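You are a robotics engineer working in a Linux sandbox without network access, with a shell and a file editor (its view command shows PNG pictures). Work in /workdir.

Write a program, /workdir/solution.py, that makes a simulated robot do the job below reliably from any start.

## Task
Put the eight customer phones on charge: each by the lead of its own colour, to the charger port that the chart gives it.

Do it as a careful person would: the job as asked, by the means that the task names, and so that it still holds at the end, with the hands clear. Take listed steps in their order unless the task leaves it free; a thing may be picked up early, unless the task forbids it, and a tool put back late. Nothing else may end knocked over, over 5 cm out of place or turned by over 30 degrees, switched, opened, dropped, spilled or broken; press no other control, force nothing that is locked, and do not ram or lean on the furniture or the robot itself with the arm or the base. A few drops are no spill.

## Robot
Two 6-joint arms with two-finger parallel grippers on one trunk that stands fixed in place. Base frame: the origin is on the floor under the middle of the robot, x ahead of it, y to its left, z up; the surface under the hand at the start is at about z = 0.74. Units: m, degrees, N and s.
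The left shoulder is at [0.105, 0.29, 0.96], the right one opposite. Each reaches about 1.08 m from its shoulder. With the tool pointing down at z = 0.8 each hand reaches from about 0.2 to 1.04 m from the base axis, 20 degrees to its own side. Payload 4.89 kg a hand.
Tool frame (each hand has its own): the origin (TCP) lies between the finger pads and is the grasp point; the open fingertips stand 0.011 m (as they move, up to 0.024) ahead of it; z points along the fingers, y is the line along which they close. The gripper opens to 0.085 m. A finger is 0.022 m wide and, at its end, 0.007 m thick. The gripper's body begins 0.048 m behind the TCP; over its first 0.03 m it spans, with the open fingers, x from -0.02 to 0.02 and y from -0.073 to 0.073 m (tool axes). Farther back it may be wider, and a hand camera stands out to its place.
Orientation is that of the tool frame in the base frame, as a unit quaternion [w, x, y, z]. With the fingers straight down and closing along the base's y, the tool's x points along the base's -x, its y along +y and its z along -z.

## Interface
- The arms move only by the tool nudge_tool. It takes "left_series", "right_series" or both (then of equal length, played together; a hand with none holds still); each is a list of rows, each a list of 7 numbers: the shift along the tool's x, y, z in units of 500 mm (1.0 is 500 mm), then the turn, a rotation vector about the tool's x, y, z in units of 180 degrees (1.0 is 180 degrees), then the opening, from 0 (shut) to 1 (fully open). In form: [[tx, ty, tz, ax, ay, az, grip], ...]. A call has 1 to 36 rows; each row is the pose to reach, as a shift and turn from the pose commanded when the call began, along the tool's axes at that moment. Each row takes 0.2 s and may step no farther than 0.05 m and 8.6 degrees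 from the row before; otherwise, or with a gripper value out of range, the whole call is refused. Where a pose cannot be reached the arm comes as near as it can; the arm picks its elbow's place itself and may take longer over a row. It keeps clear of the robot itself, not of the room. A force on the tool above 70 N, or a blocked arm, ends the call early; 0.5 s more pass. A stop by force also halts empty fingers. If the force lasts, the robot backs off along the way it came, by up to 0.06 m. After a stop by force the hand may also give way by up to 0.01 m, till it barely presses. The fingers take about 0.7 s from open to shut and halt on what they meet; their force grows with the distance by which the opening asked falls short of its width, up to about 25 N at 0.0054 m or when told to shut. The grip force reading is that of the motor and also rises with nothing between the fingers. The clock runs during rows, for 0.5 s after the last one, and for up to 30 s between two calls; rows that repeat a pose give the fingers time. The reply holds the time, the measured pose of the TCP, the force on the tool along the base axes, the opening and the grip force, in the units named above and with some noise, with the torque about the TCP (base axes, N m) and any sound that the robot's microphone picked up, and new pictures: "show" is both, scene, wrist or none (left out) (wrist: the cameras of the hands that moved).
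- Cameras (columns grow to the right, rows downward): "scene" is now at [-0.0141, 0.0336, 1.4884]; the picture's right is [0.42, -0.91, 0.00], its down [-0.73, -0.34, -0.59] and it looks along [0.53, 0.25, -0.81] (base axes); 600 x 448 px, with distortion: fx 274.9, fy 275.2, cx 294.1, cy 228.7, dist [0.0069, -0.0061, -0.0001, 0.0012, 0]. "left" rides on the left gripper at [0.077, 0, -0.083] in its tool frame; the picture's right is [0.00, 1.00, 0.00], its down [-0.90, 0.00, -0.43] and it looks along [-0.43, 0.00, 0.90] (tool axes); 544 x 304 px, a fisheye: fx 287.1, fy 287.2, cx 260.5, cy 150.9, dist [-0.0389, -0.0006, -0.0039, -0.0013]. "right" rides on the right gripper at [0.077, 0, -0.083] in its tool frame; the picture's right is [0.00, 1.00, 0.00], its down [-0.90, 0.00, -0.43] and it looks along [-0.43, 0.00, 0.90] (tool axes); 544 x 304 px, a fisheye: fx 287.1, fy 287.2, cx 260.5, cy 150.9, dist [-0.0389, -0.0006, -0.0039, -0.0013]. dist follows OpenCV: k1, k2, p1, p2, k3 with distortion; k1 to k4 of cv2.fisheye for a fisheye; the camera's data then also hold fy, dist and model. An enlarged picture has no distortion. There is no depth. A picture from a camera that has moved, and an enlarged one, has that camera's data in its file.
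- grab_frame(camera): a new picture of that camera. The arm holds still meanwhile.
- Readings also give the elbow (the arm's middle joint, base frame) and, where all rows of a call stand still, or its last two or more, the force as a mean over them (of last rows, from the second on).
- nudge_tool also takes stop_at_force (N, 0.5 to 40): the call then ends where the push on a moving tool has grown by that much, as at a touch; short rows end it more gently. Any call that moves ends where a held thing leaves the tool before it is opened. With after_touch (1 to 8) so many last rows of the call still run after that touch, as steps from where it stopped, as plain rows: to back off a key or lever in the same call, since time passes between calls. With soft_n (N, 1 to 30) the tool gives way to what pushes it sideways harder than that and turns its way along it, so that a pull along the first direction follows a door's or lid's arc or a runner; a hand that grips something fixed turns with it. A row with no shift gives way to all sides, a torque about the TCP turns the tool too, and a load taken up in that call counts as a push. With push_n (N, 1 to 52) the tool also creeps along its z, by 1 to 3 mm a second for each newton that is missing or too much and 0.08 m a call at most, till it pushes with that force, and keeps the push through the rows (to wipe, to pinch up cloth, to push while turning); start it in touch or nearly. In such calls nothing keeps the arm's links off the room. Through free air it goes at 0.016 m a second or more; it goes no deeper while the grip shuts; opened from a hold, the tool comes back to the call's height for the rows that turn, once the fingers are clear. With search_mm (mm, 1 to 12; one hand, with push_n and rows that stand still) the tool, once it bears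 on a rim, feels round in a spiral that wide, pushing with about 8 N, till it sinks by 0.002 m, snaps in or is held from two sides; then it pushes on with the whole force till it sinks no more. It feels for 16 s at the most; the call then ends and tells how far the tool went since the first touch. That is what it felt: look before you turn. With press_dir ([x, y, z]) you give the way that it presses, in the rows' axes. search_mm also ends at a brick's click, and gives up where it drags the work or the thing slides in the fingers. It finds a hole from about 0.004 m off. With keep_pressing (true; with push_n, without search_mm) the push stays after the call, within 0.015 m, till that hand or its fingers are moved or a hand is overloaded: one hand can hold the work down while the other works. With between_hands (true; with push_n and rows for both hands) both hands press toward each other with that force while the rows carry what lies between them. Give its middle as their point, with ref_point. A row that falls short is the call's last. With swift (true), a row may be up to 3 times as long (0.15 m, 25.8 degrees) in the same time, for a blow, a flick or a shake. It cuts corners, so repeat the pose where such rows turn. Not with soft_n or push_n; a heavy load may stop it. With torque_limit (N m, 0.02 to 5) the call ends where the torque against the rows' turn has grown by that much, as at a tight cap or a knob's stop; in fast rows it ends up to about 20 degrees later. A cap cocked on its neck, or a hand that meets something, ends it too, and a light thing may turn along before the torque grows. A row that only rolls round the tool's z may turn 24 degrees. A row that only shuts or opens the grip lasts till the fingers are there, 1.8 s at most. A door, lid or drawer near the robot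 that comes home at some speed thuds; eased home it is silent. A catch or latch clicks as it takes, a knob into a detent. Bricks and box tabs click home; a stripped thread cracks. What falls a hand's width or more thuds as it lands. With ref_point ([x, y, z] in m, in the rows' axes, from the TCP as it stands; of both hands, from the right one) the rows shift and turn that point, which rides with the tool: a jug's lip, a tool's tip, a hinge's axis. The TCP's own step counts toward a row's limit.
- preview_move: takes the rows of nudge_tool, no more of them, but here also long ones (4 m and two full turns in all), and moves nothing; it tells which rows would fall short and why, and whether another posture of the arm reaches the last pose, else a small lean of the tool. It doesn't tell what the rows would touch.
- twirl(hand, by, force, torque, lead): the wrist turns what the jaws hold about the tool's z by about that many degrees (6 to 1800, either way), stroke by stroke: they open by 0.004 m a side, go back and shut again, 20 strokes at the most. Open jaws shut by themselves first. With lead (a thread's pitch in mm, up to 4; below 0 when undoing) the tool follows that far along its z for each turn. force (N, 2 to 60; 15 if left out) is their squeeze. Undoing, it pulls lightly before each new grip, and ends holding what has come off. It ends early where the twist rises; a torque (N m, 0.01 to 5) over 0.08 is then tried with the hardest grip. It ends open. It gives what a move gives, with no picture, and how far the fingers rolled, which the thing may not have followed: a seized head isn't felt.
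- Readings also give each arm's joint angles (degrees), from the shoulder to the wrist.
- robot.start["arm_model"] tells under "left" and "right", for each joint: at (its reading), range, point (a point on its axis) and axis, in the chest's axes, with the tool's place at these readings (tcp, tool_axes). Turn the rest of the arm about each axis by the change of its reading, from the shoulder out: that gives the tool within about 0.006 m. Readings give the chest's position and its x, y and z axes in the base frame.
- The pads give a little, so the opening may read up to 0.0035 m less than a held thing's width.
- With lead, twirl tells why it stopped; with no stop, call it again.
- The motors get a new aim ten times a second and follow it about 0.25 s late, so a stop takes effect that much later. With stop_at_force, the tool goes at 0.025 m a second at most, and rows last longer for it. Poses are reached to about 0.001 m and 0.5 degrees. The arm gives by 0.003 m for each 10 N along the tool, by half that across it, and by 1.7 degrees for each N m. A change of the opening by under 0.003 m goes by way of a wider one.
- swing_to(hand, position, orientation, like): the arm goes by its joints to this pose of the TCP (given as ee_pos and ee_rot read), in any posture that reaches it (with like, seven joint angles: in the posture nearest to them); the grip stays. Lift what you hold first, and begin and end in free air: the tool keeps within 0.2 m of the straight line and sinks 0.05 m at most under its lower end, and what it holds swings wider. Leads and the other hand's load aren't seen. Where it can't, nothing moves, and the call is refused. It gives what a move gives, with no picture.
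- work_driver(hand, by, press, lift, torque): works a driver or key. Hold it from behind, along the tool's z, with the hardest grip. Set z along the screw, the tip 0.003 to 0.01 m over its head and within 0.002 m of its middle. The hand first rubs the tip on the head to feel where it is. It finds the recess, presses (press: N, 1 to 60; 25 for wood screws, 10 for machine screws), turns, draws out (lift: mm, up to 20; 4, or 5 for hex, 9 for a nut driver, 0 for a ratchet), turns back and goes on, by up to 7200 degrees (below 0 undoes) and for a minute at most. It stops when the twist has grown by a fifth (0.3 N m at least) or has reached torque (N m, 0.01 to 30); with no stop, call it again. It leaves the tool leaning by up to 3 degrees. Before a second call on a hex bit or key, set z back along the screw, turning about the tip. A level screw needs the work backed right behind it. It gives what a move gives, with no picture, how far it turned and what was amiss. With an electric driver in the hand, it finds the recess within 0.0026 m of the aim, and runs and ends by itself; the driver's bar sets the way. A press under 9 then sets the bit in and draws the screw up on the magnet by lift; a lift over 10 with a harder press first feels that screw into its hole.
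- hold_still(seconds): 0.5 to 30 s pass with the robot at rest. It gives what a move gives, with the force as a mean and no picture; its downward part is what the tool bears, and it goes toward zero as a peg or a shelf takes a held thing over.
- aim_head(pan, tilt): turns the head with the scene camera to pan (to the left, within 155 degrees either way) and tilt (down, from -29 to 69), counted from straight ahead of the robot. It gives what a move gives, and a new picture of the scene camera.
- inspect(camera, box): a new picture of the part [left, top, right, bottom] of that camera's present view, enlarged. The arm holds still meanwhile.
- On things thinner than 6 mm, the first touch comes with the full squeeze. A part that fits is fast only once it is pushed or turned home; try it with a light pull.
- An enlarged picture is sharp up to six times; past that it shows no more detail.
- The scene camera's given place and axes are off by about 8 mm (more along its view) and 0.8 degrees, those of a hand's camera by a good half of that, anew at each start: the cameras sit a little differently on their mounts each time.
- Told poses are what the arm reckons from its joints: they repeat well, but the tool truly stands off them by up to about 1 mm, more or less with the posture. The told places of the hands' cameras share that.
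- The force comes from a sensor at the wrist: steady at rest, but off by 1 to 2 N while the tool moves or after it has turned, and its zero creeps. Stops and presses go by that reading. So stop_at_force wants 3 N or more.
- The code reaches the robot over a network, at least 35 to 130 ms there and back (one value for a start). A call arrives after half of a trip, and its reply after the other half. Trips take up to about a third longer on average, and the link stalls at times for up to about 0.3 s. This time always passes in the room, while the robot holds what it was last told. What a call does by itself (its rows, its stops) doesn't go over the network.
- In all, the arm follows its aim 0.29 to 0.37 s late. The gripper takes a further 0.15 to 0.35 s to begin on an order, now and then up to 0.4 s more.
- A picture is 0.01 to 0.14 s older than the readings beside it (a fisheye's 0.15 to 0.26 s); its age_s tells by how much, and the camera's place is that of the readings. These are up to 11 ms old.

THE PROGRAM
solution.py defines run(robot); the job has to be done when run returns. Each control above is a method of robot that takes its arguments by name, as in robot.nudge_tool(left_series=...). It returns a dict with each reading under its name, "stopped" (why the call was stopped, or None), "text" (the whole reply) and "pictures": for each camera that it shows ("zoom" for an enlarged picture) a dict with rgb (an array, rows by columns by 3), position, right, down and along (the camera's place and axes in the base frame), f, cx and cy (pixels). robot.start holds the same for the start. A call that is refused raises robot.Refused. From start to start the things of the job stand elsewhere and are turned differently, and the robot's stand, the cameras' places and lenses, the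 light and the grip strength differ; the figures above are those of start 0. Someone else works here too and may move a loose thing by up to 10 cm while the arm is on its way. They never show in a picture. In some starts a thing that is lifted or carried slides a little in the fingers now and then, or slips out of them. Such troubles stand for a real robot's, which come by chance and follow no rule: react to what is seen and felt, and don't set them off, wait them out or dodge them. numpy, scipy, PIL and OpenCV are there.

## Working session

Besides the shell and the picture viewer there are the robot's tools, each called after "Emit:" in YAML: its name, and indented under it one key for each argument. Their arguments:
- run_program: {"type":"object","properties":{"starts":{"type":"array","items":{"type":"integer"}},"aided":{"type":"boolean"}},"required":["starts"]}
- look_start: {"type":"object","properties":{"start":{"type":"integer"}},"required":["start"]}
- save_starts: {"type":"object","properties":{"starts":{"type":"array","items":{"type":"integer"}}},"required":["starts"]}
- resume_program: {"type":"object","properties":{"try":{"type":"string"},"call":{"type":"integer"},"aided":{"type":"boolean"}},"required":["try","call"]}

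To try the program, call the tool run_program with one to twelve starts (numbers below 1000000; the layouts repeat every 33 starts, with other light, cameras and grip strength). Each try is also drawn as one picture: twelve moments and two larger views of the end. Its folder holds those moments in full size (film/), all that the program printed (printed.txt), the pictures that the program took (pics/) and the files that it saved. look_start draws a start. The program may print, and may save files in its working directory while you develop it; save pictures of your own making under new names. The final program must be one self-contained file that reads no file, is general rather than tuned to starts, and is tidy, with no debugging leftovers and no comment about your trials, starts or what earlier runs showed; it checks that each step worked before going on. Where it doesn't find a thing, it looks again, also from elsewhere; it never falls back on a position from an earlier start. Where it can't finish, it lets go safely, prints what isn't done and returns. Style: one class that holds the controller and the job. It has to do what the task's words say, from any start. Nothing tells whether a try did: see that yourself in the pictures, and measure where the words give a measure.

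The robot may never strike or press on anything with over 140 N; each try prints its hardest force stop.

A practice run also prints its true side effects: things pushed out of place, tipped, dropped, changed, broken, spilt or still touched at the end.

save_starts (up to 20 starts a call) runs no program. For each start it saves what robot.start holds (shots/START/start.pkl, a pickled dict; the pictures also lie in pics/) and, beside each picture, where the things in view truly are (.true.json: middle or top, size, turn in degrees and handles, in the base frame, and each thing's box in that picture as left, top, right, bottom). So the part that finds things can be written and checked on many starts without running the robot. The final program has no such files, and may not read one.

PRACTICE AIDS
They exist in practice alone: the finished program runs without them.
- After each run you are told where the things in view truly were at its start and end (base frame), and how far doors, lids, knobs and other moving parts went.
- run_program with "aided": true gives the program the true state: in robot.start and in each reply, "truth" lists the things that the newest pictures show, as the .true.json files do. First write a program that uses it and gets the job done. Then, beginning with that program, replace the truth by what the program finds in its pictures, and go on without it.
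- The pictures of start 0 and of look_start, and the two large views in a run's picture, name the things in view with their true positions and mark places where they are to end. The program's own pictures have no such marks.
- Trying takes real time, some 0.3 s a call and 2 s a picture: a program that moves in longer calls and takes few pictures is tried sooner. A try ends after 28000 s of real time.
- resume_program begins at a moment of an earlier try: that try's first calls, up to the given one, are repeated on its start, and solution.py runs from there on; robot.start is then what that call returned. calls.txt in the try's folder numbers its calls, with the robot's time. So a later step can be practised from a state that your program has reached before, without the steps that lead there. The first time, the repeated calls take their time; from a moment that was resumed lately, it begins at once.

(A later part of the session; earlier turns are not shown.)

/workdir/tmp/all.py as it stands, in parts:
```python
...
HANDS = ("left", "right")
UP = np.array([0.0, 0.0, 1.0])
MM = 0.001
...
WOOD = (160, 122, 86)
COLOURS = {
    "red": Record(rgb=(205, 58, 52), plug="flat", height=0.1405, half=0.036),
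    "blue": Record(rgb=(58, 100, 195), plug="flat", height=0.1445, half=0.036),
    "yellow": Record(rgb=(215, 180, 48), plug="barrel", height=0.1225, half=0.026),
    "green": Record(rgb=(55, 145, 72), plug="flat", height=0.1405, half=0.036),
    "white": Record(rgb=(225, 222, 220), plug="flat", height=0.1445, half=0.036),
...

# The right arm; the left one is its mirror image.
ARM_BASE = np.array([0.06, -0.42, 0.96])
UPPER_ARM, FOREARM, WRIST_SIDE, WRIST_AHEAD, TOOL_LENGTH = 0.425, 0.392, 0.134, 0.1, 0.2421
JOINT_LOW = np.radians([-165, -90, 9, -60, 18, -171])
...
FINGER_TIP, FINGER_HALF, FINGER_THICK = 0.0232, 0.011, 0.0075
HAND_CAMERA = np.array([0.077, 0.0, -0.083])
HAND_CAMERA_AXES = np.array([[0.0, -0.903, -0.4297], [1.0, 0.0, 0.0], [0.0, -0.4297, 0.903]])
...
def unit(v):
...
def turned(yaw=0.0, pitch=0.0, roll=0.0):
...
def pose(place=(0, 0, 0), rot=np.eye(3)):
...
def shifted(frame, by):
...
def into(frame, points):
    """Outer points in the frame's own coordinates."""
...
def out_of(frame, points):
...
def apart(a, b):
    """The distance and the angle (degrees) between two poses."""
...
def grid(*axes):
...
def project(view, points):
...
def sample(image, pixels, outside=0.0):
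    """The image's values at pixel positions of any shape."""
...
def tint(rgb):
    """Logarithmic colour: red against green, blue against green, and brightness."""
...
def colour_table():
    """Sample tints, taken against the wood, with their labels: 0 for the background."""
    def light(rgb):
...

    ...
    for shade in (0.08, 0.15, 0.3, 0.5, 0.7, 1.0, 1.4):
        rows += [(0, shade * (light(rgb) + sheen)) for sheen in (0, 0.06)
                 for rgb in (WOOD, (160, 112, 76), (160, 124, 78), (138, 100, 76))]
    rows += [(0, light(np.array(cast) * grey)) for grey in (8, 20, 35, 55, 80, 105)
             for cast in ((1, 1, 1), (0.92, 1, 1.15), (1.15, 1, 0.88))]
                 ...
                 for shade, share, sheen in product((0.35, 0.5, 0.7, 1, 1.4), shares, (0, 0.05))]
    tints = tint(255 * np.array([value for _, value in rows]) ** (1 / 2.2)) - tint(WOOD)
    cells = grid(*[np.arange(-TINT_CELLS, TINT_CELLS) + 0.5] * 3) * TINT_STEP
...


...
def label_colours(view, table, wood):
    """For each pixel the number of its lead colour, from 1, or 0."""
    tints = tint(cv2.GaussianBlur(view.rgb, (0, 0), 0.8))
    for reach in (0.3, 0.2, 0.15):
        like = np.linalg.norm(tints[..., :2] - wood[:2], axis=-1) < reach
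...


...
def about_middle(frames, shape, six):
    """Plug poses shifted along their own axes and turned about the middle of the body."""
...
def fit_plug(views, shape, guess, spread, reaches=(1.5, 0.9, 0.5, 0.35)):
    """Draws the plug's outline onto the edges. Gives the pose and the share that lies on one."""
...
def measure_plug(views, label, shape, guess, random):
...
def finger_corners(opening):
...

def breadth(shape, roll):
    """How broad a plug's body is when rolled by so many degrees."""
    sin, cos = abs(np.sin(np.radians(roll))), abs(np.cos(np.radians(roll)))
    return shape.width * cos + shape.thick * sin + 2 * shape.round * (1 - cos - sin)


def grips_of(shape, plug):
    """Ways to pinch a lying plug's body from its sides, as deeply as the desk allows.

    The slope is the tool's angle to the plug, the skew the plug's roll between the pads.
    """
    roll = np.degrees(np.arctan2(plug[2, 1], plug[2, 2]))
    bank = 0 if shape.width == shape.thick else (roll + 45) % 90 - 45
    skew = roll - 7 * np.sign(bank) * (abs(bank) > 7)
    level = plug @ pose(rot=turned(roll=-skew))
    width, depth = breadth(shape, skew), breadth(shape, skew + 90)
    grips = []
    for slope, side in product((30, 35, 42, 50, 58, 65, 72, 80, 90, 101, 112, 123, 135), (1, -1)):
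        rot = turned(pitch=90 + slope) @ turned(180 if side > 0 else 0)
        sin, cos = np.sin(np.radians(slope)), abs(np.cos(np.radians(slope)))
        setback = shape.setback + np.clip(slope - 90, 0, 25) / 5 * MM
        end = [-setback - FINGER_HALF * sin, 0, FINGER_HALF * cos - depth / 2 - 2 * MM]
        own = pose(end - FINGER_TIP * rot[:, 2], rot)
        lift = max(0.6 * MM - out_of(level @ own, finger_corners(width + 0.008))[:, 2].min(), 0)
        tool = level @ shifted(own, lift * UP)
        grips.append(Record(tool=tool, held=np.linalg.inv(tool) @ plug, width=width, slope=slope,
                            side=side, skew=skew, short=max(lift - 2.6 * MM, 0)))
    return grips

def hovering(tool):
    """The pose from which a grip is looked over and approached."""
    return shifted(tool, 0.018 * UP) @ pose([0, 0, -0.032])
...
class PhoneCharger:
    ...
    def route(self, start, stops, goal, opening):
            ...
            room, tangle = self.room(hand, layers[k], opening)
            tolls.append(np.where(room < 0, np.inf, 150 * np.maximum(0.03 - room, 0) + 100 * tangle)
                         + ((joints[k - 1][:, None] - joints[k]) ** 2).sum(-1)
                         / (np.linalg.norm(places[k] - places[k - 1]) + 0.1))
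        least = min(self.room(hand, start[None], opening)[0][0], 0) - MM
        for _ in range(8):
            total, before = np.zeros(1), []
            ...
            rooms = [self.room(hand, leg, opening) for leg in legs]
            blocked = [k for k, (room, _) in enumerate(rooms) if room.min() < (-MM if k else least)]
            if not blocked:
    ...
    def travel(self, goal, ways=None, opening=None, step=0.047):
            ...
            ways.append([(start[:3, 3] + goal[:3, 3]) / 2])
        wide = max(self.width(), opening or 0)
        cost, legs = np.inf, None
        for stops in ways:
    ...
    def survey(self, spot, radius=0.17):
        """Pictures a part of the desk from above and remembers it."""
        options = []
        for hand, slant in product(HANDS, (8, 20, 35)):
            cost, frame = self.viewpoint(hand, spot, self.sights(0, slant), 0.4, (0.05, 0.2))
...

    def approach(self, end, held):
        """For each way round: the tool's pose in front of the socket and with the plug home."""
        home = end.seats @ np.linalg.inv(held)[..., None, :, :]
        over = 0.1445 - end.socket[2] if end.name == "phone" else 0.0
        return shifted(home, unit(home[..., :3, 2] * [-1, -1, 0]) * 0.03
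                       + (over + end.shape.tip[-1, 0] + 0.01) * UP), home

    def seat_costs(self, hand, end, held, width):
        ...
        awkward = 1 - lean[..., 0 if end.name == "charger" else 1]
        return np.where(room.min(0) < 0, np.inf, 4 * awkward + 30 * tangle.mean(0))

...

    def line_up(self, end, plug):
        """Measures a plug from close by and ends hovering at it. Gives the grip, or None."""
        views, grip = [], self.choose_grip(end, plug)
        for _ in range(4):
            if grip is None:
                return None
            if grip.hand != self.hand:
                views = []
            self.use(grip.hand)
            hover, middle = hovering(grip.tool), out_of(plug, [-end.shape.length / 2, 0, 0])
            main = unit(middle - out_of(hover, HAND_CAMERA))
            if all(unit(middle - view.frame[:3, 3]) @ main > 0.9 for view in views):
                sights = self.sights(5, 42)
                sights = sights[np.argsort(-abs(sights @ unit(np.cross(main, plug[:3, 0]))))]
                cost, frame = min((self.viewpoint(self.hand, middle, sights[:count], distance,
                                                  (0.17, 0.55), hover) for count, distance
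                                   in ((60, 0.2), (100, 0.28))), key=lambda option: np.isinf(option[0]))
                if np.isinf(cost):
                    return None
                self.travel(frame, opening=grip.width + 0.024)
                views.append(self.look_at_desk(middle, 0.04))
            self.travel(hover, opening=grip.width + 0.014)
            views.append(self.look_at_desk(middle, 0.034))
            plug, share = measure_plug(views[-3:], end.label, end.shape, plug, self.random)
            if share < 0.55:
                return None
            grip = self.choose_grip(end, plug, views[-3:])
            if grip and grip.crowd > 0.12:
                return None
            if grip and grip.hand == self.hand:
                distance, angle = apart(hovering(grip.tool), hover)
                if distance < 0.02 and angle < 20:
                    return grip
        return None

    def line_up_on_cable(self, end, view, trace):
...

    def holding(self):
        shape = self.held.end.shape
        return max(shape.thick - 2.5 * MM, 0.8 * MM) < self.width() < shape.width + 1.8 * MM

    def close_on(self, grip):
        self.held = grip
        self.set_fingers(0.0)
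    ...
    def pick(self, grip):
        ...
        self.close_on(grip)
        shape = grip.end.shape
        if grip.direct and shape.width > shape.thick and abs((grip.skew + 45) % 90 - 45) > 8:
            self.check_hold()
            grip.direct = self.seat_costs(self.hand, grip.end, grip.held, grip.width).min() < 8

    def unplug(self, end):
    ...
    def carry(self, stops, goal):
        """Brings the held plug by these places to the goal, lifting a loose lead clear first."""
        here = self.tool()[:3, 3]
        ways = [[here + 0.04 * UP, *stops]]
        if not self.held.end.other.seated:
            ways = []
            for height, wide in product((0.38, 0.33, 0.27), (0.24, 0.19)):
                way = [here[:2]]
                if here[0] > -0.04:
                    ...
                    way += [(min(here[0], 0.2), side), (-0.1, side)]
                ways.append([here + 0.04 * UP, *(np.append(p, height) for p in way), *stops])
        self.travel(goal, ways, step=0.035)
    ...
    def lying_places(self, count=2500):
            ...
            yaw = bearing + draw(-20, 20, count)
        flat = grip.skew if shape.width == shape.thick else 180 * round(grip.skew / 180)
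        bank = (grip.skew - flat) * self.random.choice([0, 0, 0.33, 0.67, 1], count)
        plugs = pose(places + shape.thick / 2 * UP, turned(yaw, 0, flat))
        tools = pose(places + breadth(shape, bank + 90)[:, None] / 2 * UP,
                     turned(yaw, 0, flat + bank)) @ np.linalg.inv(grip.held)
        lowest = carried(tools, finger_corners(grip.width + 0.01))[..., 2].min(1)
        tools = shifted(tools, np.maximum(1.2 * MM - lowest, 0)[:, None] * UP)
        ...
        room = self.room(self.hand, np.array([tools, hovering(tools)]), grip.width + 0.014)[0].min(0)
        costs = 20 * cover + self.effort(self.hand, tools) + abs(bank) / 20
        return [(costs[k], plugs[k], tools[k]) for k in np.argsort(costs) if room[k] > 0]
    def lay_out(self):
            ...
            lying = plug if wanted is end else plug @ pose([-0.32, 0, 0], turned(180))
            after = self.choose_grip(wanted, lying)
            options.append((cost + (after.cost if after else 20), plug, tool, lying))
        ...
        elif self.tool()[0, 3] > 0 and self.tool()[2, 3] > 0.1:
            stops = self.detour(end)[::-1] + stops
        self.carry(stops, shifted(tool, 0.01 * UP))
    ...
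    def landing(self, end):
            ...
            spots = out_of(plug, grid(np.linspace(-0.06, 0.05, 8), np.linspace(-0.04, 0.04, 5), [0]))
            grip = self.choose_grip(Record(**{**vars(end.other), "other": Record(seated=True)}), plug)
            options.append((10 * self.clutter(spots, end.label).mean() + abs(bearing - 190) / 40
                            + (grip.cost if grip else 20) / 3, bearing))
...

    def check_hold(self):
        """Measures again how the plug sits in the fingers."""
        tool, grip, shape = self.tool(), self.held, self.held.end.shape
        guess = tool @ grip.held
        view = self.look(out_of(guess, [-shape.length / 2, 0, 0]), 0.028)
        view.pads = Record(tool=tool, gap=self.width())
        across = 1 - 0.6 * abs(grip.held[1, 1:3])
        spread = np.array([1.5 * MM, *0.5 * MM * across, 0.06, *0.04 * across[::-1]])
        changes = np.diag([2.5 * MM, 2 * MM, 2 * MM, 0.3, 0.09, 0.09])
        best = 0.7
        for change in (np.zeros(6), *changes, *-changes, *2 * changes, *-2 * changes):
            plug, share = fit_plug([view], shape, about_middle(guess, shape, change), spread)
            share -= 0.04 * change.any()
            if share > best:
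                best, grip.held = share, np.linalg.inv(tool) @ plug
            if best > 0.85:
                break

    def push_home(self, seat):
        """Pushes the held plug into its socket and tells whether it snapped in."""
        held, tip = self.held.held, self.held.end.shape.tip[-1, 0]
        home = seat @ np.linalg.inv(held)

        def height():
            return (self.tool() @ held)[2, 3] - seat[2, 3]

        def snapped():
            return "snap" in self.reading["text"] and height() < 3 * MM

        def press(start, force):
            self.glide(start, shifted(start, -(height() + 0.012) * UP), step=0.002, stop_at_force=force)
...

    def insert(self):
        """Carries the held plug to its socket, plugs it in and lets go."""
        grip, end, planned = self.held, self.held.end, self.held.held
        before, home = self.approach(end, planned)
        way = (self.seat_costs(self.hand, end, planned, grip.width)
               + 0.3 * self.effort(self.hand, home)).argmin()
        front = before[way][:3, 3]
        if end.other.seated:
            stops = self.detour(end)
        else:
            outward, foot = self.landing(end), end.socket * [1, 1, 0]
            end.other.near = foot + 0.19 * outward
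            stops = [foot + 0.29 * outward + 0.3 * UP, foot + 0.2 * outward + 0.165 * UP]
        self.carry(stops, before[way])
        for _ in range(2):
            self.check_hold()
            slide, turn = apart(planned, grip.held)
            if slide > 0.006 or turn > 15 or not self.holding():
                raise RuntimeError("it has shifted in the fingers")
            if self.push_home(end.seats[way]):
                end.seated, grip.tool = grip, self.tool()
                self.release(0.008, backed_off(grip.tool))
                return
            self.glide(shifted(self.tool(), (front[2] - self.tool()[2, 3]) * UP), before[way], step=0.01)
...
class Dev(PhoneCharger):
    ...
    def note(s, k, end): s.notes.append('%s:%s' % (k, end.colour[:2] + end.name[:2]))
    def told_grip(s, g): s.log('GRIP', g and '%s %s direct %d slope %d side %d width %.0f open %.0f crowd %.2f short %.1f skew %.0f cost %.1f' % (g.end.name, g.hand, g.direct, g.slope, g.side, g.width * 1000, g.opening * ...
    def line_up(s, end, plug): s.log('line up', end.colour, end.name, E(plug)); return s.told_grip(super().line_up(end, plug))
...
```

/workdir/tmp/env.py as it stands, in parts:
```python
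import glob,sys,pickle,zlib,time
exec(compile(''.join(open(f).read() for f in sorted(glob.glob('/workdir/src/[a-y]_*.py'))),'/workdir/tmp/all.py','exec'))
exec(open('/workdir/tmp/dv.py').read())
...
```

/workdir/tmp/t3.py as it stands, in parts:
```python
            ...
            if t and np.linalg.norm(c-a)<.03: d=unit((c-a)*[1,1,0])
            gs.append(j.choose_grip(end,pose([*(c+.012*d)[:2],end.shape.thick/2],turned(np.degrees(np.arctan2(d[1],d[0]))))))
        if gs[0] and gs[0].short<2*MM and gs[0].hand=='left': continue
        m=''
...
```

View /workdir/tmp/a.png

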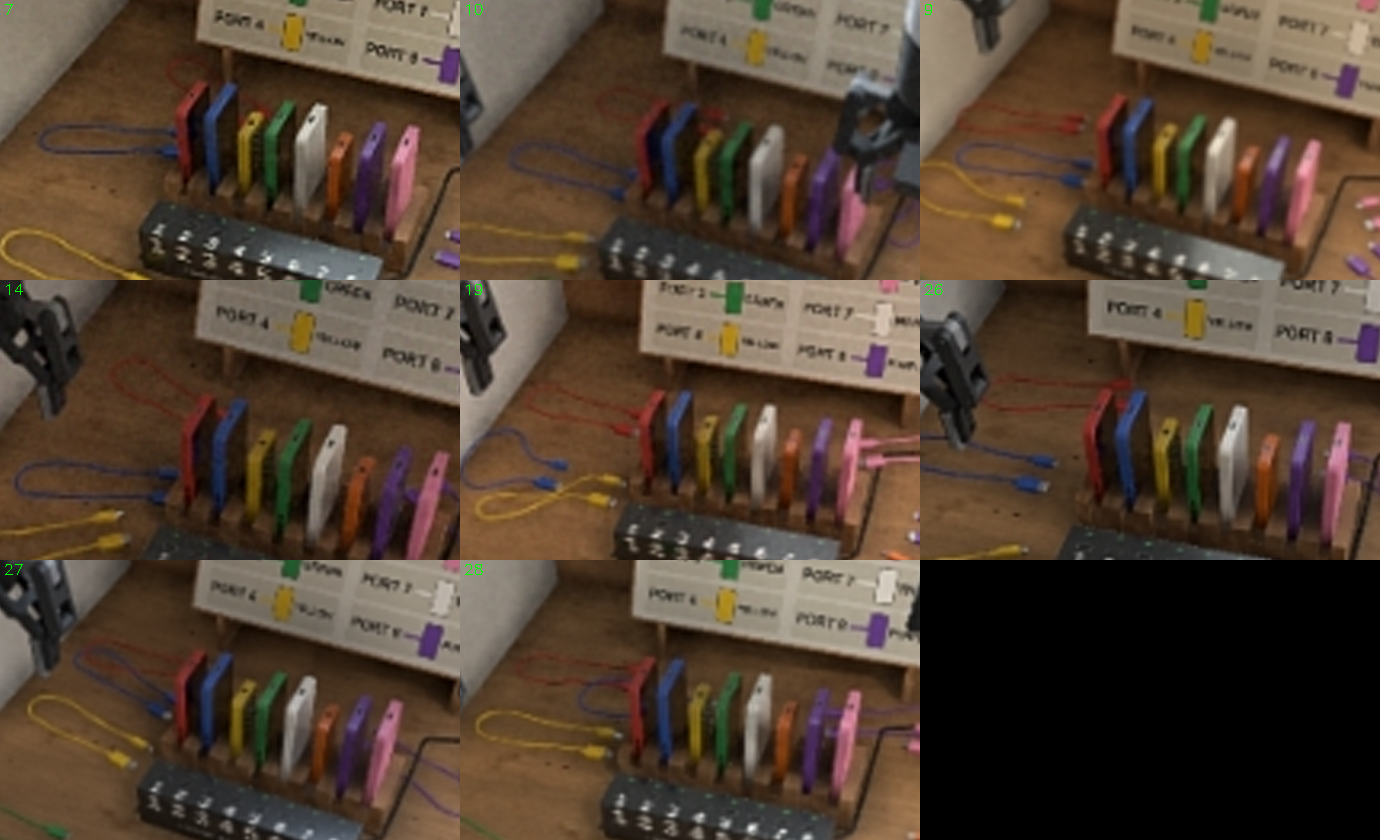

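```bash
cd /workdir; cp -r src tmp/src_v2; cat > tmp/ed.py <<'EOF'
import re
def sub(f, a, b, count=1):
    p='/workdir/src/'+f+'.py'; s=open(p).read()
    assert s.count(a)>=1, ('missing', a[:60]); assert count!=1 or s.count(a)==1, ('many', a[:60])
    open(p,'w').write(s.replace(a,b))
def fn(f, name, new):
    """replace a def (method or function) by name; new may be ''"""
    p='/workdir/src/'+f+'.py'; L=open(p).read().split('\n')
    idx=[i for i,l in enumerate(L) if re.match(r'( {4})?def %s\('%name,l)]; assert len(idx)==1,(name,idx)
    i=idx[0]; ind=len(L[i])-len(L[i].lstrip()); k=i+1
    while k<len(L) and (not L[k].strip() or len(L[k])-len(L[k].lstrip())>ind): k+=1
    if new:
        while not L[k-1].strip(): k-=1
    L[i:k]=new.strip('\n').split('\n') if new else []
    open(p,'w').write('\n'.join(L))
EOF
cat > tmp/e1.py <<'EOF'
exec(open('/workdir/tmp/ed.py').read())
fn('d_grip','breadth','''
def breadth(shape, roll):
    """How broad a plug's body is when rolled by so many degrees."""
    sin, cos = abs(np.sin(np.radians(roll))), abs(np.cos(np.radians(roll)))
    return shape.width * cos + shape.thick * sin - 2 * shape.round * np.minimum(sin, cos)


def skew_of(held):
    """The plug's roll between the pads: 0 where they pinch its narrow sides."""
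    return np.degrees(np.arctan2(-held[1, 2], held[1, 1]))


def steady_skew(shape, skew):
    """The nearest roll at which the pads lie on two flats of the body rather than on corners."""
    if shape.width == shape.thick:
        return skew
    off = (skew - np.array([0, 43, -43, 90]) + 90) % 180 - 90
    return skew - min(off - np.clip(off, [-11, -7, -7, -11], [11, 7, 7, 11]), key=abs)


def squeezed(shape, held, width):
    """The hold, with the plug rolled as little as it takes to fit pads this far apart."""
    rolls = np.arange(-40, 41)
    misfit = abs(breadth(shape, skew_of(held) + rolls) + 0.15 * MM - width) / (0.3 * MM)
    roll = rolls[(misfit ** 2 + abs(rolls) / 8).argmin()] * (shape.width > shape.thick)
    return held @ pose(rot=turned(roll=roll))
''')
fn('d_grip','grips_of','''
def grips_of(shape, plug, swivel):
    """Ways to pinch a lying plug's body from its sides, as deeply as the desk allows.

    The slope is the tool's angle to the plug. A swivelled tool stands askew over the plug,
    which the closing fingers then turn.
    """
    roll = np.degrees(np.arctan2(plug[2, 1], plug[2, 2]))
    steady, grips = steady_skew(shape, roll), []
    for skew, slope, side in product({roll} if swivel else {roll, steady}, SLOPES, (1, -1)):
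        level = plug @ pose(rot=turned(roll=-skew))
        width, depth = breadth(shape, skew), breadth(shape, skew + 90)
        rot = turned(pitch=90 + slope) @ turned(180 if side > 0 else 0)
        sin, cos = np.sin(np.radians(slope)), abs(np.cos(np.radians(slope)))
        setback = shape.setback + np.clip(slope - 90, 0, 25) / 5 * MM
        end = [-setback - FINGER_HALF * sin, 0, FINGER_HALF * cos - depth / 2 - 2 * MM]
        own = pose(end - FINGER_TIP * rot[:, 2], rot)
        lift = max(0.6 * MM - out_of(level @ own, finger_corners(width + 0.008))[:, 2].min(), 0)
        tool, middle = level @ shifted(own, lift * UP), out_of(plug, [-shape.length / 2, 0, 0])
        grips.append(Record(
            tool=pose(middle, turned(swivel)) @ shifted(tool, -middle),
            held=np.linalg.inv(tool) @ plug, slope=slope, side=side, skew=skew, swivel=swivel,
            width=width + 0.026 * abs(np.sin(np.radians(swivel))),
            flaw=max(lift / MM - 2.6, 0) + abs(skew - steady) / 4 + abs(swivel) / 10))
    return grips
''')
sub('a_geom','HAND_CAMERA = ','SLOPES = (30, 35, 42, 50, 58, 65, 72, 79, 85, 90, 96, 103, 112, 123, 135)\nHAND_CAMERA = ')
fn('e_main','approach','''
    def approach(self, end, held):
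        """For each way round: the tool's pose over the socket and with the plug home."""
        home = end.seats @ np.linalg.inv(held)[..., None, :, :]
        back, height = (0.012, 0.19 - end.socket[2]) if end.name == "phone" else (0.025, 0.03)
        return shifted(home, back * unit(home[..., :3, 2] * [-1, -1, 0]) + height * UP), home
''')
sub('e_main','4 * awkward + 30 * tangle.mean(0))','(2 if end.name == "phone" else 4) * awkward\n                        + 20 * tangle.mean(0))')
fn('e_main','choose_grip','''
    def choose_grip(self, end, plug, views=(), swivels=(0, 20, -20, 40, -40, 58, -58)):
        """The best grip on a lying plug; direct if it can be plugged in with that grip."""
        best = None
        for swivel in swivels:
            if best and best.cost < 8 + abs(swivel) / 10:
                break
            grips = grips_of(end.shape, plug, swivel)
            for grip in grips:
                grip.crowd, gap = min((crowding(views, grip, gap) - gap if views else -gap, gap)
                                      for gap in (7 * MM, 4 * MM, 2.2 * MM))
                grip.opening = grip.width + 2 * gap
            tools, holds = np.array([(grip.tool, grip.held) for grip in grips]).swapaxes(0, 1)
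            width = max(grip.width for grip in grips)
            for hand in HANDS:
                room, tangle = self.room(hand, np.array([tools, hovering(tools)]), width + 0.014)
                plugging = np.full(len(grips), np.inf)
                if not swivel and (end.name == "charger" or end.other.seated):
                    plugging = self.seat_costs(hand, end, holds, width).min(1)
                costs = (np.minimum(plugging, 7) + 0.5 * self.effort(hand, tools) + 30 * tangle.max(0)
                         + 2.5 * (hand != self.hand) + np.where(room.min(0) < 0, np.inf, 0))
                for grip, cost, direct in zip(grips, costs, plugging < 7):
                    cost += 40 * max(grip.crowd, 0) + grip.flaw
                    cost += abs(grip.slope - (40 if direct else 85)) / 25
                    if cost < (best.cost if best else np.inf):
                        best = Record(**vars(grip), cost=cost, hand=hand, direct=direct, end=end)
        return best
''')
fn('e_main','line_up','''
    def line_up(self, end, plug):
        """Measures a plug from close by and ends hovering at it. Gives the grip, or None."""
        views, grip = [], self.choose_grip(end, plug)
        for _ in range(4):
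            if grip is None:
                return None
            if grip.hand != self.hand:
                views = []
            self.use(grip.hand)
            hover, middle = hovering(grip.tool), out_of(plug, [-end.shape.length / 2, 0, 0])
            if not views:
                across = np.cross(middle - out_of(hover, HAND_CAMERA), plug[:3, 0])
                sights = self.sights(5, 42)
                sights = sights[np.argsort(-abs(sights @ across))]
                for count, distance in ((60, 0.2), (100, 0.28)):
                    cost, frame = self.viewpoint(self.hand, middle, sights[:count], distance,
                                                 (0.17, 0.55), hover)
                    if np.isfinite(cost):
                        self.travel(frame, opening=grip.width + 0.024)
                        views.append(self.look_at_desk(middle, 0.04))
                        break
            self.travel(hover, opening=grip.width + 0.014)
            views.append(self.look_at_desk(middle, grip.width / 2 + 0.026))
            plug, share = measure_plug(views[-3:], end.label, end.shape, plug, self.random)
            if share < 0.55 or share < 0.8 and not end.other.seated and share < measure_plug(
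                    views[-3:], end.label, end.other.shape, plug, self.random)[1]:
                return None
            grip = self.choose_grip(end, plug, views[-3:])
            if grip and grip.hand == self.hand:
                distance, angle = apart(hovering(grip.tool), hover)
                if distance < 0.02 and angle < 20:
                    return grip if grip.crowd < 0.12 else None
        return None
''')
fn('e_main','holding','''
    def holding(self):
        shape = self.held.end.shape
        return (max(shape.thick - 2.5 * MM, 0.8 * MM) < self.width()
                < max(shape.width, self.held.width) + 1.8 * MM)
''')
sub('e_main','''        shape = grip.end.shape
        if grip.direct and shape.width > shape.thick and abs((grip.skew + 45) % 90 - 45) > 8:
            self.check_hold()
            grip.direct = self.seat_costs(self.hand, grip.end, grip.held, grip.width).min() < 8
''','''        grip.held = squeezed(grip.end.shape, grip.held, self.width())
''')
sub('e_main','''        here = self.tool()[:3, 3]
        ways = [[here + 0.04 * UP, *stops]]
''','''        here = hovering(self.tool())[:3, 3]
        ways = [[here, *stops], [here, *(stop + 0.03 * UP for stop in stops[:-1]), stops[-1]]]
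''')
sub('e_main','ways.append([here + 0.04 * UP, *(np','ways.append([here, *(np')
fn('e_main','detour','''
    def overpass(self, end):
        """Places by which a lead's loose end rises to its socket, with the cable kept in front."""
        across = end.socket[1] - 0.012
        stops = [np.array([-0.11, (across + end.other.socket[1]) / 2, 0.2]),
                 np.array([-0.01, across, 0.25])]
        return stops if end.name == "phone" else stops[:1]
''')
sub('e_main','self.detour(end)[::-1]','self.overpass(end)[::-1]')
sub('e_main','''        flat = grip.skew if shape.width == shape.thick else 180 * round(grip.skew / 180)
        bank = (grip.skew - flat) * self.random.choice([0, 0, 0.33, 0.67, 1], count)
        plugs = pose(places + shape.thick / 2 * UP, turned(yaw, 0, flat))
        tools = pose(places + breadth(shape, bank + 90)[:, None] / 2 * UP,
                     turned(yaw, 0, flat + bank)) @ np.linalg.inv(grip.held)
''','''        flat = grip.skew if shape.width == shape.thick else 180 * round(grip.skew / 180)
        bank = (grip.skew - flat) * self.random.choice([0, 0, 0.33, 0.67, 1], count)
        plugs = pose(places + breadth(shape, bank + 90)[:, None] / 2 * UP, turned(yaw, 0, flat + bank))
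        tools = plugs @ np.linalg.inv(grip.held)
''')
sub('e_main','abs(bank) / 20','abs(bank) / 12')
sub('e_main','after = self.choose_grip(wanted, lying)','after = self.choose_grip(wanted, lying, swivels=[0])')
sub('e_main','''            grip = self.choose_grip(Record(**{**vars(end.other), "other": Record(seated=True)}), plug)
''','''            grip = self.choose_grip(tied, plug, swivels=[0])
''')
sub('e_main','''        options = []
        for bearing in range(140''','''        options, tied = [], Record(**{**vars(end.other), "other": Record(seated=True)})
        for bearing in range(140''')
fn('e_main','check_hold','''
    def check_hold(self):
        """Measures again how the plug sits in the fingers."""
        tool, grip, shape = self.tool(), self.held, self.held.end.shape
        grip.held = squeezed(shape, grip.held, self.width())
        guess = tool @ grip.held
        view = self.look(out_of(guess, [-shape.length / 2, 0, 0]), 0.028)
        view.pads = Record(tool=tool, gap=self.width())
        across = 1 - 0.6 * abs(grip.held[1, 1:3])
        spread = np.array([1.5 * MM, *0.5 * MM * across, 0.05, *0.04 * across[::-1]])
        changes = np.diag([2.5 * MM, 2 * MM, 2 * MM, 0, 0.09, 0.09])[[0, 1, 2, 4, 5]]
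        best = 0.7
        for change in (np.zeros(6), *changes, *-changes, *2 * changes, *-2 * changes):
            plug, share = fit_plug([view], shape, about_middle(guess, shape, change), spread)
            share -= 0.04 * change.any()
            if share > best:
                best, grip.held = share, squeezed(shape, np.linalg.inv(tool) @ plug, self.width())
            if best > 0.85:
                break

    def best_seat(self):
        """The handiest way round for the held plug, and the tool's pose over the socket."""
        grip, end = self.held, self.held.end
        before, home = self.approach(end, grip.held)
        costs = (self.seat_costs(self.hand, end, grip.held, grip.width)
                 + 0.4 * self.effort(self.hand, home))
        if np.isinf(costs.min()) or not self.holding():
            raise RuntimeError("it has shifted in the fingers")
        return end.seats[costs.argmin()], before[costs.argmin()]
''')
fn('e_main','insert','''
    def insert(self):
        """Carries the held plug to its socket, plugs it in and lets go."""
        grip, end = self.held, self.held.end
        if end.other.seated:
            stops = self.overpass(end)
        else:
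            outward, foot = self.landing(end), end.socket * [1, 1, 0]
            end.other.near = foot + 0.19 * outward
            stops = [foot + 0.29 * outward + 0.3 * UP, foot + 0.2 * outward + 0.165 * UP]
        self.carry(stops, self.best_seat()[1])
        for _ in range(3):
            self.check_hold()
            seat, before = self.best_seat()
            if apart(before, self.tool())[1] > 20:
                self.travel(before)
            if self.push_home(seat):
                end.seated, grip.tool = grip, self.tool()
                self.release(0.008, backed_off(grip.tool))
                return
            self.glide(shifted(self.tool(), 0.012 * UP), before, step=0.01)
        raise RuntimeError("its plug did not go into the socket")
''')
sub('c_plug','''        rows += [(0, shade * (light(rgb) + sheen)) for sheen in (0, 0.06)
                 for rgb in (WOOD, (160, 112, 76), (160, 124, 78), (138, 100, 76))]
''','''        grain = [(160, 112, 76), (138, 100, 76)] if shade <= 1 else []
        rows += [(0, shade * (light(rgb) + sheen)) for sheen in (0, 0.06)
                 for rgb in (WOOD, (160, 124, 78), *grain)]
    rows += [(list(COLOURS).index("orange") + 1, light(rgb)) for rgb in ORANGE_GLOSS_AND_SHADE]
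''')
sub('a_geom','''}

# The right arm''','''}
ORANGE_GLOSS_AND_SHADE = ((212, 138, 91), (230, 156, 108), (190, 88, 18))

# The right arm''')
sub('z_dev',"short %.1f skew %.0f cost","flaw %.1f skew %.0f sw %d cost")
sub('z_dev',"g.short * 1000, g.skew,","g.flaw, g.skew, g.swivel,")
EOF
python tmp/e1.py; sed -i 's/gs\[0\].short<2\*MM/gs[0].flaw<2/; s/~%.0f.%(g.hand\[0\],g.slope,g.short\*1000)/~%.0f'"'"'%(g.hand[0],g.slope,g.swivel)/' tmp/t3.py; time python tmp/t3.py $(seq 0 32)
cat > tmp/t6.py <<'EOF'
exec(open('tmp/env.py').read())
T=colour_table()
for d in ['010_start5','010_start0','010_start1','010_start12','009_start8']:
    out=[]
    for p in sorted(glob.glob(f'runs/{d}/v*.pkz')):
        v=LV(d,int(p[-7:-4]))
        if not hasattr(v,'labels'): continue
        new=label_colours(v,T,tint(WOOD))*~v.hidden; near=cv2.dilate((v.labels>0).astype(np.uint8),np.ones((25,25)))>0
        a=((new==6)&(v.labels!=6)); 
        if a.sum()>150: out.append('%d:%d/%d/%d'%(v.n,(a&near&(v.labels==0)).sum(),(a&(v.labels>0)).sum(),(a&~near).sum()))
    print(d,*out)
EOF
python tmp/t6.py
```

```text
0 [0.53 0.2 ]
1 [0.68 0.25]
2 [0.63 0.2 ]
3 [0.68 0.2 ]
4 [0.53 0.3 ] bl(0.18 0.14):l112~20/l85~0 
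5 [0.53 0.3 ]
6 [0.63 0.25] ye(0.12 0.18):-/l85~0 
7 [0.58 0.3 ] re(0.30 0.14):-/- ........ . ........  ye(-0.03 0.15):l58~40/-  wh(-0.04 -0.15):l65~-20/- 
8 [0.68 0.3 ] bl(0.18 0.10):l103~40/l85~0 
9 [0.58 0.25]
10 [0.53 0.3 ] re(0.25 0.14):l72~20/l58~58 
11 [0.58 0.2 ] re(0.21 0.11):l79~-20/l85~0 
12 [0.63 0.35]
13 [0.58 0.25] bl(0.12 0.20):l79~20/l85~0 
14 [0.53 0.25] bl(0.10 0.13):-/- ..llllll l lllllll.  ye(0.02 0.15):-/l72~0 
15 [0.53 0.25] ye(0.10 0.19):l79~-20/l85~0 
16 [0.63 0.25] re(0.18 0.09):l112~40/l85~0 
17 [0.63 0.25]
18 [0.53 0.25] bl(0.17 0.17):l72~-58/l85~0 
19 [0.63 0.2 ] ye(0.07 0.21):l85~-20/l85~0 
20 [0.63 0.3 ]
21 [0.53 0.35]
22 [0.63 0.2 ]
23 [0.63 0.35]
24 [0.63 0.2 ]
25 [0.53 0.2 ] bl(0.19 0.15):l79~-40/l85~0 
26 [0.53 0.2 ] re(0.26 0.18):l85~40/- 
27 [0.53 0.25] re(0.28 0.19):l72~58/- 
28 [0.63 0.2 ] re(0.24 0.21):l90~20/-  bl(0.20 0.10):l65~-40/l85~0  ye(0.10 0.21):l90~20/l90~20 
29 [0.58 0.35] re(0.20 0.11):l58~-20/l85~0 
30 [0.53 0.2 ] re(0.20 0.16):l85~-20/l85~0 
31 [0.58 0.25]
32 [0.58 0.3 ]
010_start5 68:325/0/0 69:0/999/0 70:0/365/0 71:229/0/0 72:0/226/0 74:392/0/0 75:0/1968/0 76:8/330/0 77:277/0/0 80:292/0/0 81:3/801/0 88:6/708/0 90:0/1303/0 91:2/799/0 92:159/0/0 93:229/27/0 94:2648/0/1075 95:3929/2/503 98:526/2/0 99:2671/4/0
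010_start0
010_start1 58:0/222/0 59:0/505/0 124:58/834/0
010_start12 31:0/604/0 32:0/770/0 33:0/544/0 34:0/3698/0 81:32/299/0
009_start8
real	0m17.526s
user	0m16.953s
sys	0m0.235s
```

```bash
cd /workdir; cat > tmp/t6.py <<'EOF'
exec(open('tmp/env.py').read())
T=colour_table(); ims=[]
for d,n in (('010_start12',34),('010_start5',94),('010_start5',75)):
    v=LV(d,n); new=label_colours(v,T,tint(WOOD))*~v.hidden; ims+=[BGR(v),PAL[new][...,::-1]]
    t=tint(v.rgb); w=np.median(t[(v.labels==0)&~v.hidden],0); a=(new==6)&(v.labels==3)
    if a.any(): print(np.percentile(t[a]-w,[10,50,90],axis=0).round(2))
mont(ims,'tmp/a.png',6,.4)
f,j=JOBFOR(7); e=j.ends[0]; L=pickle.load(open('/workdir/tmp/layouts.pkl','rb'))[7][1]
print({k:(into(f.S,v['centre']).round(3),v.get('turn',v.keys())) for k,v in L.items() if 'red' in k}, into(f.S,L['red lead']['corners']).round(3))
F=pose([.285,.112,.0045],turned(-120))
for sw in (-40,-58,-75):
    print(sw,[(g.slope,g.side,WHY(j,'left',g.tool,g.width+.014),WHY(j,'left',hovering(g.tool),g.width+.014)) for g in grips_of(e.shape,F,sw)[20:]])
EOF
python tmp/t6.py
```

```text
[[ 0.11 -1.64 -1.1 ]
 [ 0.14 -1.28 -0.87]
 [ 0.17 -1.13 -0.71]]
[[ 0.48 -1.08 -0.63]
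 [ 0.5  -1.01 -0.55]
 [ 0.52 -0.95 -0.5 ]]
{'red lead': (array([0.354, 0.196, 0.002]), dict_keys(['name', 'centre', 'corners', 'top_z', 'box'])), 'red charger plug': (array([0.29 , 0.121, 0.004]), dict_keys(['name', 'centre', 'size', 'yaw', 'tilt', 'foot_top_z', 'box'])), 'red phone plug': (array([0.322, 0.099, 0.004]), dict_keys(['name', 'centre', 'size', 'yaw', 'tilt', 'foot_top_z', 'box']))} [[0.302 0.137 0.004]
 [0.332 0.114 0.004]
 [0.399 0.239 0.002]
 [0.368 0.26  0.002]]
-40 [(96, 1, 'conn/chart-21', 'fing/chart-3'), (96, -1, 'cam/chart-25', 'cam/chart-36'), (103, 1, 'conn/chart-9', 'ok3'), (103, -1, 'cam/chart-26', 'cam/chart-19'), (112, 1, 'ok1', 'ok3'), (112, -1, 'cam/chart-8', 'ok4'), (123, 1, 'cam/rack-5,wrist/phones-23', 'cam/phones-12'), (123, -1, 'wrist/phones-23', 'ok14'), (135, 1, 'wrist/charger-2,cam/rack-17,wrist/phones-25', 'body/phones-15'), (135, -1, 'wrist/charger-2,wrist/phones-25', 'body/phones-15')]
-58 [(96, 1, 'conn/chart-23', 'conn/chart-2'), (96, -1, 'J6', 'J6'), (103, 1, 'conn/chart-10', 'ok11'), (103, -1, 'J6', 'J6'), (112, 1, 'ok6', 'cam/phones-4'), (112, -1, 'J6', 'J6'), (123, 1, 'cam/rack-11,wrist/phones-25', 'cam/phones-23'), (123, -1, 'J6', 'J6'), (135, 1, 'wrist/charger-3,cam/rack-26,wrist/phones-33', 'cam/phones-26'), (135, -1, 'J6', 'J6')]
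-75 [(96, 1, 'conn/chart-22,fing/feet-12', 'fing/chart-2'), (96, -1, 'cam/chart-25,fing/feet-12', 'cam/chart-38'), (103, 1, 'conn/chart-10,fing/feet-7', 'ok4'), (103, -1, 'cam/chart-27,fing/feet-7', 'cam/chart-20'), (112, 1, 'fing/feet-1', 'ok8'), (112, -1, 'cam/chart-8,fing/feet-1', 'ok4'), (123, 1, 'cam/rack-5,wrist/phones-18', 'ok13'), (123, -1, 'wrist/phones-18', 'ok13'), (135, 1, 'cam/rack-10,wrist/phones-21', 'body/phones-1'), (135, -1, 'wrist/phones-21', 'body/phones-1')]
```

View /workdir/tmp/a.png

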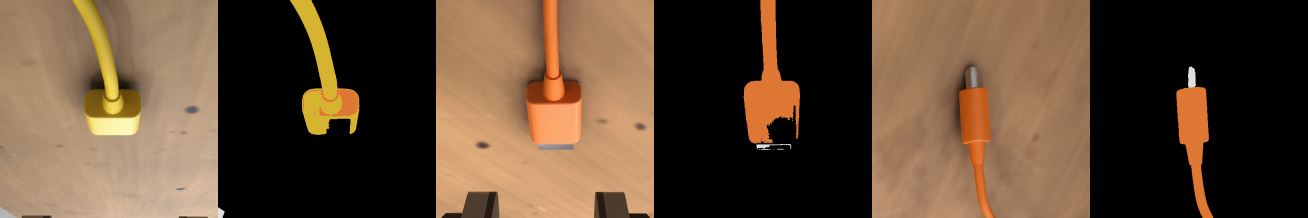

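```bash
cd /workdir; cat > tmp/e1.py <<'EOF'
exec(open('/workdir/tmp/ed.py').read())
sub('a_geom','ORANGE_GLOSS_AND_SHADE = ((212, 138, 91), (230, 156, 108), (190, 88, 18))','''GLOSS_AND_SHADE = {"orange": ((212, 138, 91), (230, 156, 108), (185, 84, 18)),
                   "yellow": ((222, 204, 112), (235, 222, 140), (130, 88, 10))}''')
sub('c_plug','''    rows += [(list(COLOURS).index("orange") + 1, light(rgb)) for rgb in ORANGE_GLOSS_AND_SHADE]
''','')
sub('c_plug','''    tints = tint(255 *''','''        rows += [(label, light(rgb)) for rgb in GLOSS_AND_SHADE.get(name, ())]
    tints = tint(255 *''')
sub('c_plug','''    tints = tint(cv2.GaussianBlur(view.rgb, (0, 0), 0.8))
''','''    overexposed = np.float32(view.rgb > 250)
    tints = tint(cv2.GaussianBlur(view.rgb + 15 * overexposed, (0, 0), 0.8))
''')
sub('a_geom','96, 103, 112, 123, 135','96, 102, 108, 113, 118, 125, 135')
fn('e_main','choose_grip','''
    def choose_grip(self, end, plug, views=(), swivels=(0, 15, 30, 40, 50, 60)):
        """The best grip on a lying plug; direct if it can be plugged in with that grip."""
        best = None
        for swivel in sorted({*swivels, *(-swivel for swivel in swivels)}, key=abs):
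            if best and best.cost < 8 + abs(swivel) / 10:
                break
            grips = grips_of(end.shape, plug, swivel)
            tools, holds = np.array([(grip.tool, grip.held) for grip in grips]).swapaxes(0, 1)
            width = max(grip.width for grip in grips)
            for hand in HANDS:
                room, tangle = self.room(hand, np.array([tools, hovering(tools)]), width + 0.014)
                plugging = np.full(len(grips), np.inf)
                if not swivel and (end.name == "charger" or end.other.seated):
                    plugging = self.seat_costs(hand, end, holds, width).min(1)
                costs = (np.minimum(plugging, 7) + 0.5 * self.effort(hand, tools)
                         + 30 * tangle.max(0) + 2.5 * (hand != self.hand) + tightness(room.min(0)))
                for grip, cost, direct in zip(grips, costs, plugging < 7):
                    cost += grip.flaw + abs(grip.slope - (40 if direct else 85)) / 25
                    if cost < (best.cost if best else np.inf):
                        crowd, gap = finger_gap(views, grip)
                        if not best or cost + 40 * crowd < best.cost:
                            best = Record(**vars(grip), cost=cost + 40 * crowd, crowd=crowd, end=end,
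                                          opening=grip.width + 2 * gap, hand=hand, direct=direct)
        return best
''')
fn('d_grip','crowding','''
def tightness(room):
    """The cost of a pose that eats into the safety margin."""
    return np.where(room < -2 * MM, np.inf, np.maximum(1 - room / MM, 0))


def finger_gap(views, grip):
    """The share of the fingers' way that other things cover, and the gap a side that is best."""
    bare = [((view.labels == 0) & ~view.hidden).astype(np.float32) for view in views]
    options = []
    for gap in (7 * MM, 4 * MM, 2.2 * MM):
        across = grip.width / 2 + np.arange(1.6 * MM, gap + FINGER_THICK + MM, MM)
        spots = out_of(grip.tool, grid(np.linspace(-FINGER_HALF, FINGER_HALF, 12),
                                       [*across, *-across], FINGER_TIP - np.arange(4) * 2 * MM))
        spots = spots[spots[:, 2] < spots[:, 2].min() + 4 * MM] * [1, 1, 0] + 2 * MM * UP
        free = [sample(image, project(view, spots)) for view, image in zip(views, bare)]
        options.append((np.mean(np.max(free or [1], 0) < 0.5), gap))
    return min(options, key=lambda option: option[0] - option[1])
''')
sub('e_main','''            tolls.append(np.where(room < 0, np.inf, 150''','''            barred = (room < 0) & (k < len(layers) - 1)
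            tolls.append(np.where(barred, np.inf, 150''')
sub('e_main','''        least = min(self.room(hand, start[None], opening)[0][0], 0) - MM
''','''        least = np.full(len(tolls), -MM)
        least[-1] += np.clip(self.room(hand, goal[None], opening)[0][0], -3 * MM, 0)
        least[0] = min(least[0], self.room(hand, start[None], opening)[0][0] - MM)
''')
sub('e_main','room.min() < (-MM if k else least)]','room.min() < least[k]]')
sub('e_main','''        wide = max(self.width(), opening or 0)
''','''        wide = opening or self.width()
''')
sub('e_main','''        here = hovering(self.tool())[:3, 3]
        ways = [[here, *stops], [here, *(stop + 0.03 * UP for stop in stops[:-1]), stops[-1]]]
''','''        if self.tool()[2, 3] < 0.05:
            self.glide(hovering(self.tool()), step=0.02)
        here = self.tool()[:3, 3]
        ways = [stops, [here + 0.04 * UP, *stops], [stop + 0.02 * UP for stop in stops]]
''')
sub('e_main','ways.append([here, *(np.append(p, height) for p in way), *stops])','''way = [np.append(place, height) for place in way]
                ways.append([here - 0.05 * self.tool()[:3, 2], *way, *stops])''')
sub('e_main','way = [here[:2]]','way = [(min(here[0], 0.24), here[1])]')
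EOF
python tmp/e1.py; python tmp/t3.py 7 10 14 27; cat tmp/fake.py | cut -c1-260 | sed -n 1,66p
```

```text
7 [0.58 0.3 ] re(0.30 0.14):l113~-30/-  ye(-0.03 0.15):l65~40/- 
10 [0.53 0.3 ] re(0.25 0.14):l79~30/l42~60 
14 [0.53 0.25] bl(0.10 0.13):-/- ..llllll l lllllll.  ye(0.02 0.15):-/l72~0 
27 [0.53 0.25] re(0.28 0.19):l72~60/- 
import pickle,sys,time
class Fake:
    class Refused(Exception): pass
    def __init__(s,n,seed=0):
        s.start=pickle.load(open(f'/workdir/shots/{n}/start.pkl','rb')); S,T=pickle.load(open('/workdir/tmp/layouts.pkl','rb'))[n]
        s.rnd=np.random.default_rng(n+seed*100); s.S=pose(S[:3,3],turned(s.rnd.uniform(-.3,.3))); s.clock=0; s.pics=0; s.calls=0; s.heard=''
        s.T={h:pose(s.start[h+'_ee_pos'],Rotation.from_quat(np.roll(s.start[h+'_ee_rot'],-1)).as_matrix()) for h in HANDS}; s.w={h:.085 for h in HANDS}; s.held=None
        s.mount={h:twist(s.rnd.normal(size=6)*[.003,.003,.003,.004,.004,.004]) for h in (*HANDS,'scene')}; s.lens=dict(s.start['pictures']); s.P={}; s.seated=set()
        s.chart='blue red green yellow orange pink white purple'.split()
        for c,d in dict(red=(.22,.2),blue=(.14,.2),yellow=(.03,.21),green=(-.12,.16),white=(-.1,-.15),orange=(.03,-.19),purple=(.13,-.19),pink=(.22,-.16)).items():
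            a,b=T.get(c+' charger plug'),T.get(c+' phone plug')
            if a and b:
                pa,pb=[into(s.S,t['centre']) for t in (a,b)]; v=pb-pa; yaw=np.degrees(np.arctan2(v[1],v[0]))-np.sign(d[1])*90
            else:
                yaw=-np.sign(d[1])*90+s.rnd.uniform(-40,40); pa=np.array([*d,0])+s.rnd.uniform(-.015,.015,3); pb=pa+.038*turned(yaw+np.sign(d[1])*90)[:,0]
            for nm,p in (('charger',pa),('phone',pb)): s.P[c,nm]=pose([*p[:2],s.shape(c,nm).thick/2],turned(yaw))@pose([.012,0,0])
    def shape(s,c,nm): return PLUGS['usb' if nm=='charger' else COLOURS[c].plug]
    def socket(s,c,nm): return PORTS[s.chart.index(c)] if nm=='charger' else SLOTS[list(COLOURS).index(c)]+COLOURS[c].height*UP
    def reply(s,stopped=None):
        r=dict(stopped=stopped,text=s.heard,clock=round(s.clock,1),pictures={}); s.heard=''; s.calls+=1
        for h in HANDS: r.update({h+'_ee_pos':s.T[h][:3,3].round(4),h+'_ee_rot':np.roll(Rotation.from_matrix(s.T[h][:3,:3]).as_quat(),1).round(3),h+'_gripper_width':s.w[h],h+'_wrist_force':[0,0,0],h+'_wrist_torque':[0,0,0],h+'_grip_force':0})
        return r
    def aim_head(s,pan,tilt):
        R=turned(pan,tilt); s.lens['scene']=dict(s.lens['scene'],along=R[:,0],right=-R[:,1],down=-R[:,2]); r=s.reply(); r['pictures']['scene']=s.lens['scene']; return r
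    def hold_still(s,seconds): s.clock+=seconds; return s.reply()
    def nudge_tool(s,left_series=None,right_series=None,**kw):
        h='left' if left_series else 'right'; rows=np.array(left_series or right_series); assert len(rows)<=36 and 0<=rows[:,6].min() and rows[:,6].max()<=1
        F=[s.T[h]]+[s.T[h]@twist(r[:6]*[.5,.5,.5,np.pi,np.pi,np.pi]) for r in rows]; stopped=None
        for a,b in zip(F,F[1:]):
            d,g=apart(a,b); assert d<=.05 and g<=8.6,(d,g)
        s.T[h]=F[-1]; s.clock+=.2*len(rows)+.8; T=np.linalg.inv(s.S)@s.T[h]; w=rows[-1,6]*.085
        if s.held and s.held[0]==h:
            _,k,G=s.held; s.P[k]=T@G; d=s.P[k][:3,3]-s.socket(*k); o=(k[0],'phone' if k[1]=='charger' else 'charger')
            if np.hypot(*d[:2])<.002 and d[2]<-.002: s.T[h]=shifted(s.T[h],-d); s.P[k]=shifted(s.P[k],-d); s.heard='heard: snap'; stopped='force'; s.seated.add(k)
            if d[2]>.01: s.seated.discard(k)
            if w>s.w[h]:
                s.held=None; s.w[h]=w
                if k not in s.seated: s.P[k]=pose([*s.P[k][:2,3],s.shape(*k).thick/2],turned(np.degrees(np.arctan2(s.P[k][1,0],s.P[k][0,0]))))
                if o not in s.seated and k in s.seated:
                    y=s.rnd.uniform(175,230); e=s.rnd.random()<.3; s.P[o]=pose(s.socket(*k)*[1,1,0]+turned(y)[:,0]*s.rnd.uniform(.12,.17)+UP*(s.shape(*o).width if e else s.shape(*o).thick)/2,turned(y+s.rnd.uniform(-20,20),0,90*e))
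                elif o not in s.seated: s.P[o]=s.P[k]@pose([-.3,0,0],turned(180))
        else:
            s.w[h]=w
            for k,P in s.P.items():
                if w<.001 and np.linalg.norm(into(T,out_of(P,[-.013,0,0]))-[0,0,.02])<.008:
                    G=np.linalg.inv(T)@P; s.held=(h,k,G); s.w[h]=s.shape(*k).width if abs(G[1,1])>.7 else s.shape(*k).thick; s.clock+=1
        return s.reply(stopped)
    def inspect(s,camera,box):
        s.pics+=1; L=s.lens[camera]; told=view_of(L).told if camera=='scene' else s.T[camera]@pose(HAND_CAMERA,HAND_CAMERA_AXES)
        assert min(box)>=0 and box[2]<=L['rgb'].shape[1] and box[3]<=L['rgb'].shape[0],box
        c=(np.array(box,float).reshape(2,2)-[L['cx'],L['cy']])/L['f']
        if camera!='scene': r=np.linalg.norm(c,axis=1,keepdims=True); c*=np.tan(r*(1+.04*r*r))/r
        f=544/(c[1]-c[0]).max(); cen=272-f*c.mean(0); v=Record(f=f,centre=cen,frame=np.linalg.inv(s.S)@told@s.mount[camera]); im=np.zeros((1632,1632,3),np.uint8); im[:]=WOOD
        def fill(P,col):
            if into(v.frame,P)[:,2].min()>.02: cv2.fillConvexPoly(im,cv2.convexHull(((project(v,P)*3+1)*16).astype(np.int32)),col,8,4)
        for k,P in s.P.items():
            if k in s.seated: continue
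            sh=s.shape(*k)
            for part in [*plug_parts(sh)[:2],np.vstack([ring(x,.0036,.0036,.0018) for x in (-.02,-.1)])]: fill(out_of(P,part),COLOURS[k[0]].rgb)
        for p,c in zip(ICONS,s.chart): fill(box_corners(box_at(p,.005,.01,.015,.015)),COLOURS[c].rgb)
        for p,c in zip(SLOTS,COLOURS.values()): fill(box_corners(box_at(p,c.half,.005,0,c.height)),c.rgb)
        fill(box_corners(CHARGER),(50,50,50))
        for p in LAMPS: fill(p+ring(0,.0028,.0028,.0014)[:,::-1],(90,255,120))
        for k in s.seated:
            for part in plug_parts(s.shape(*k))[:2]: fill(out_of(s.P[k],part),[.8*c for c in COLOURS[k[0]].rgb])
        return dict(stopped=None,text='',pictures=dict(zoom=dict(rgb=cv2.GaussianBlur(cv2.resize(im,(544,544),interpolation=cv2.INTER_AREA),(0,0),.8),position=told[:3,3],right=told[:3,0],down=told[:3,1],along=told[:3,2],f=f,cx=cen[0],cy=cen[1])))
```

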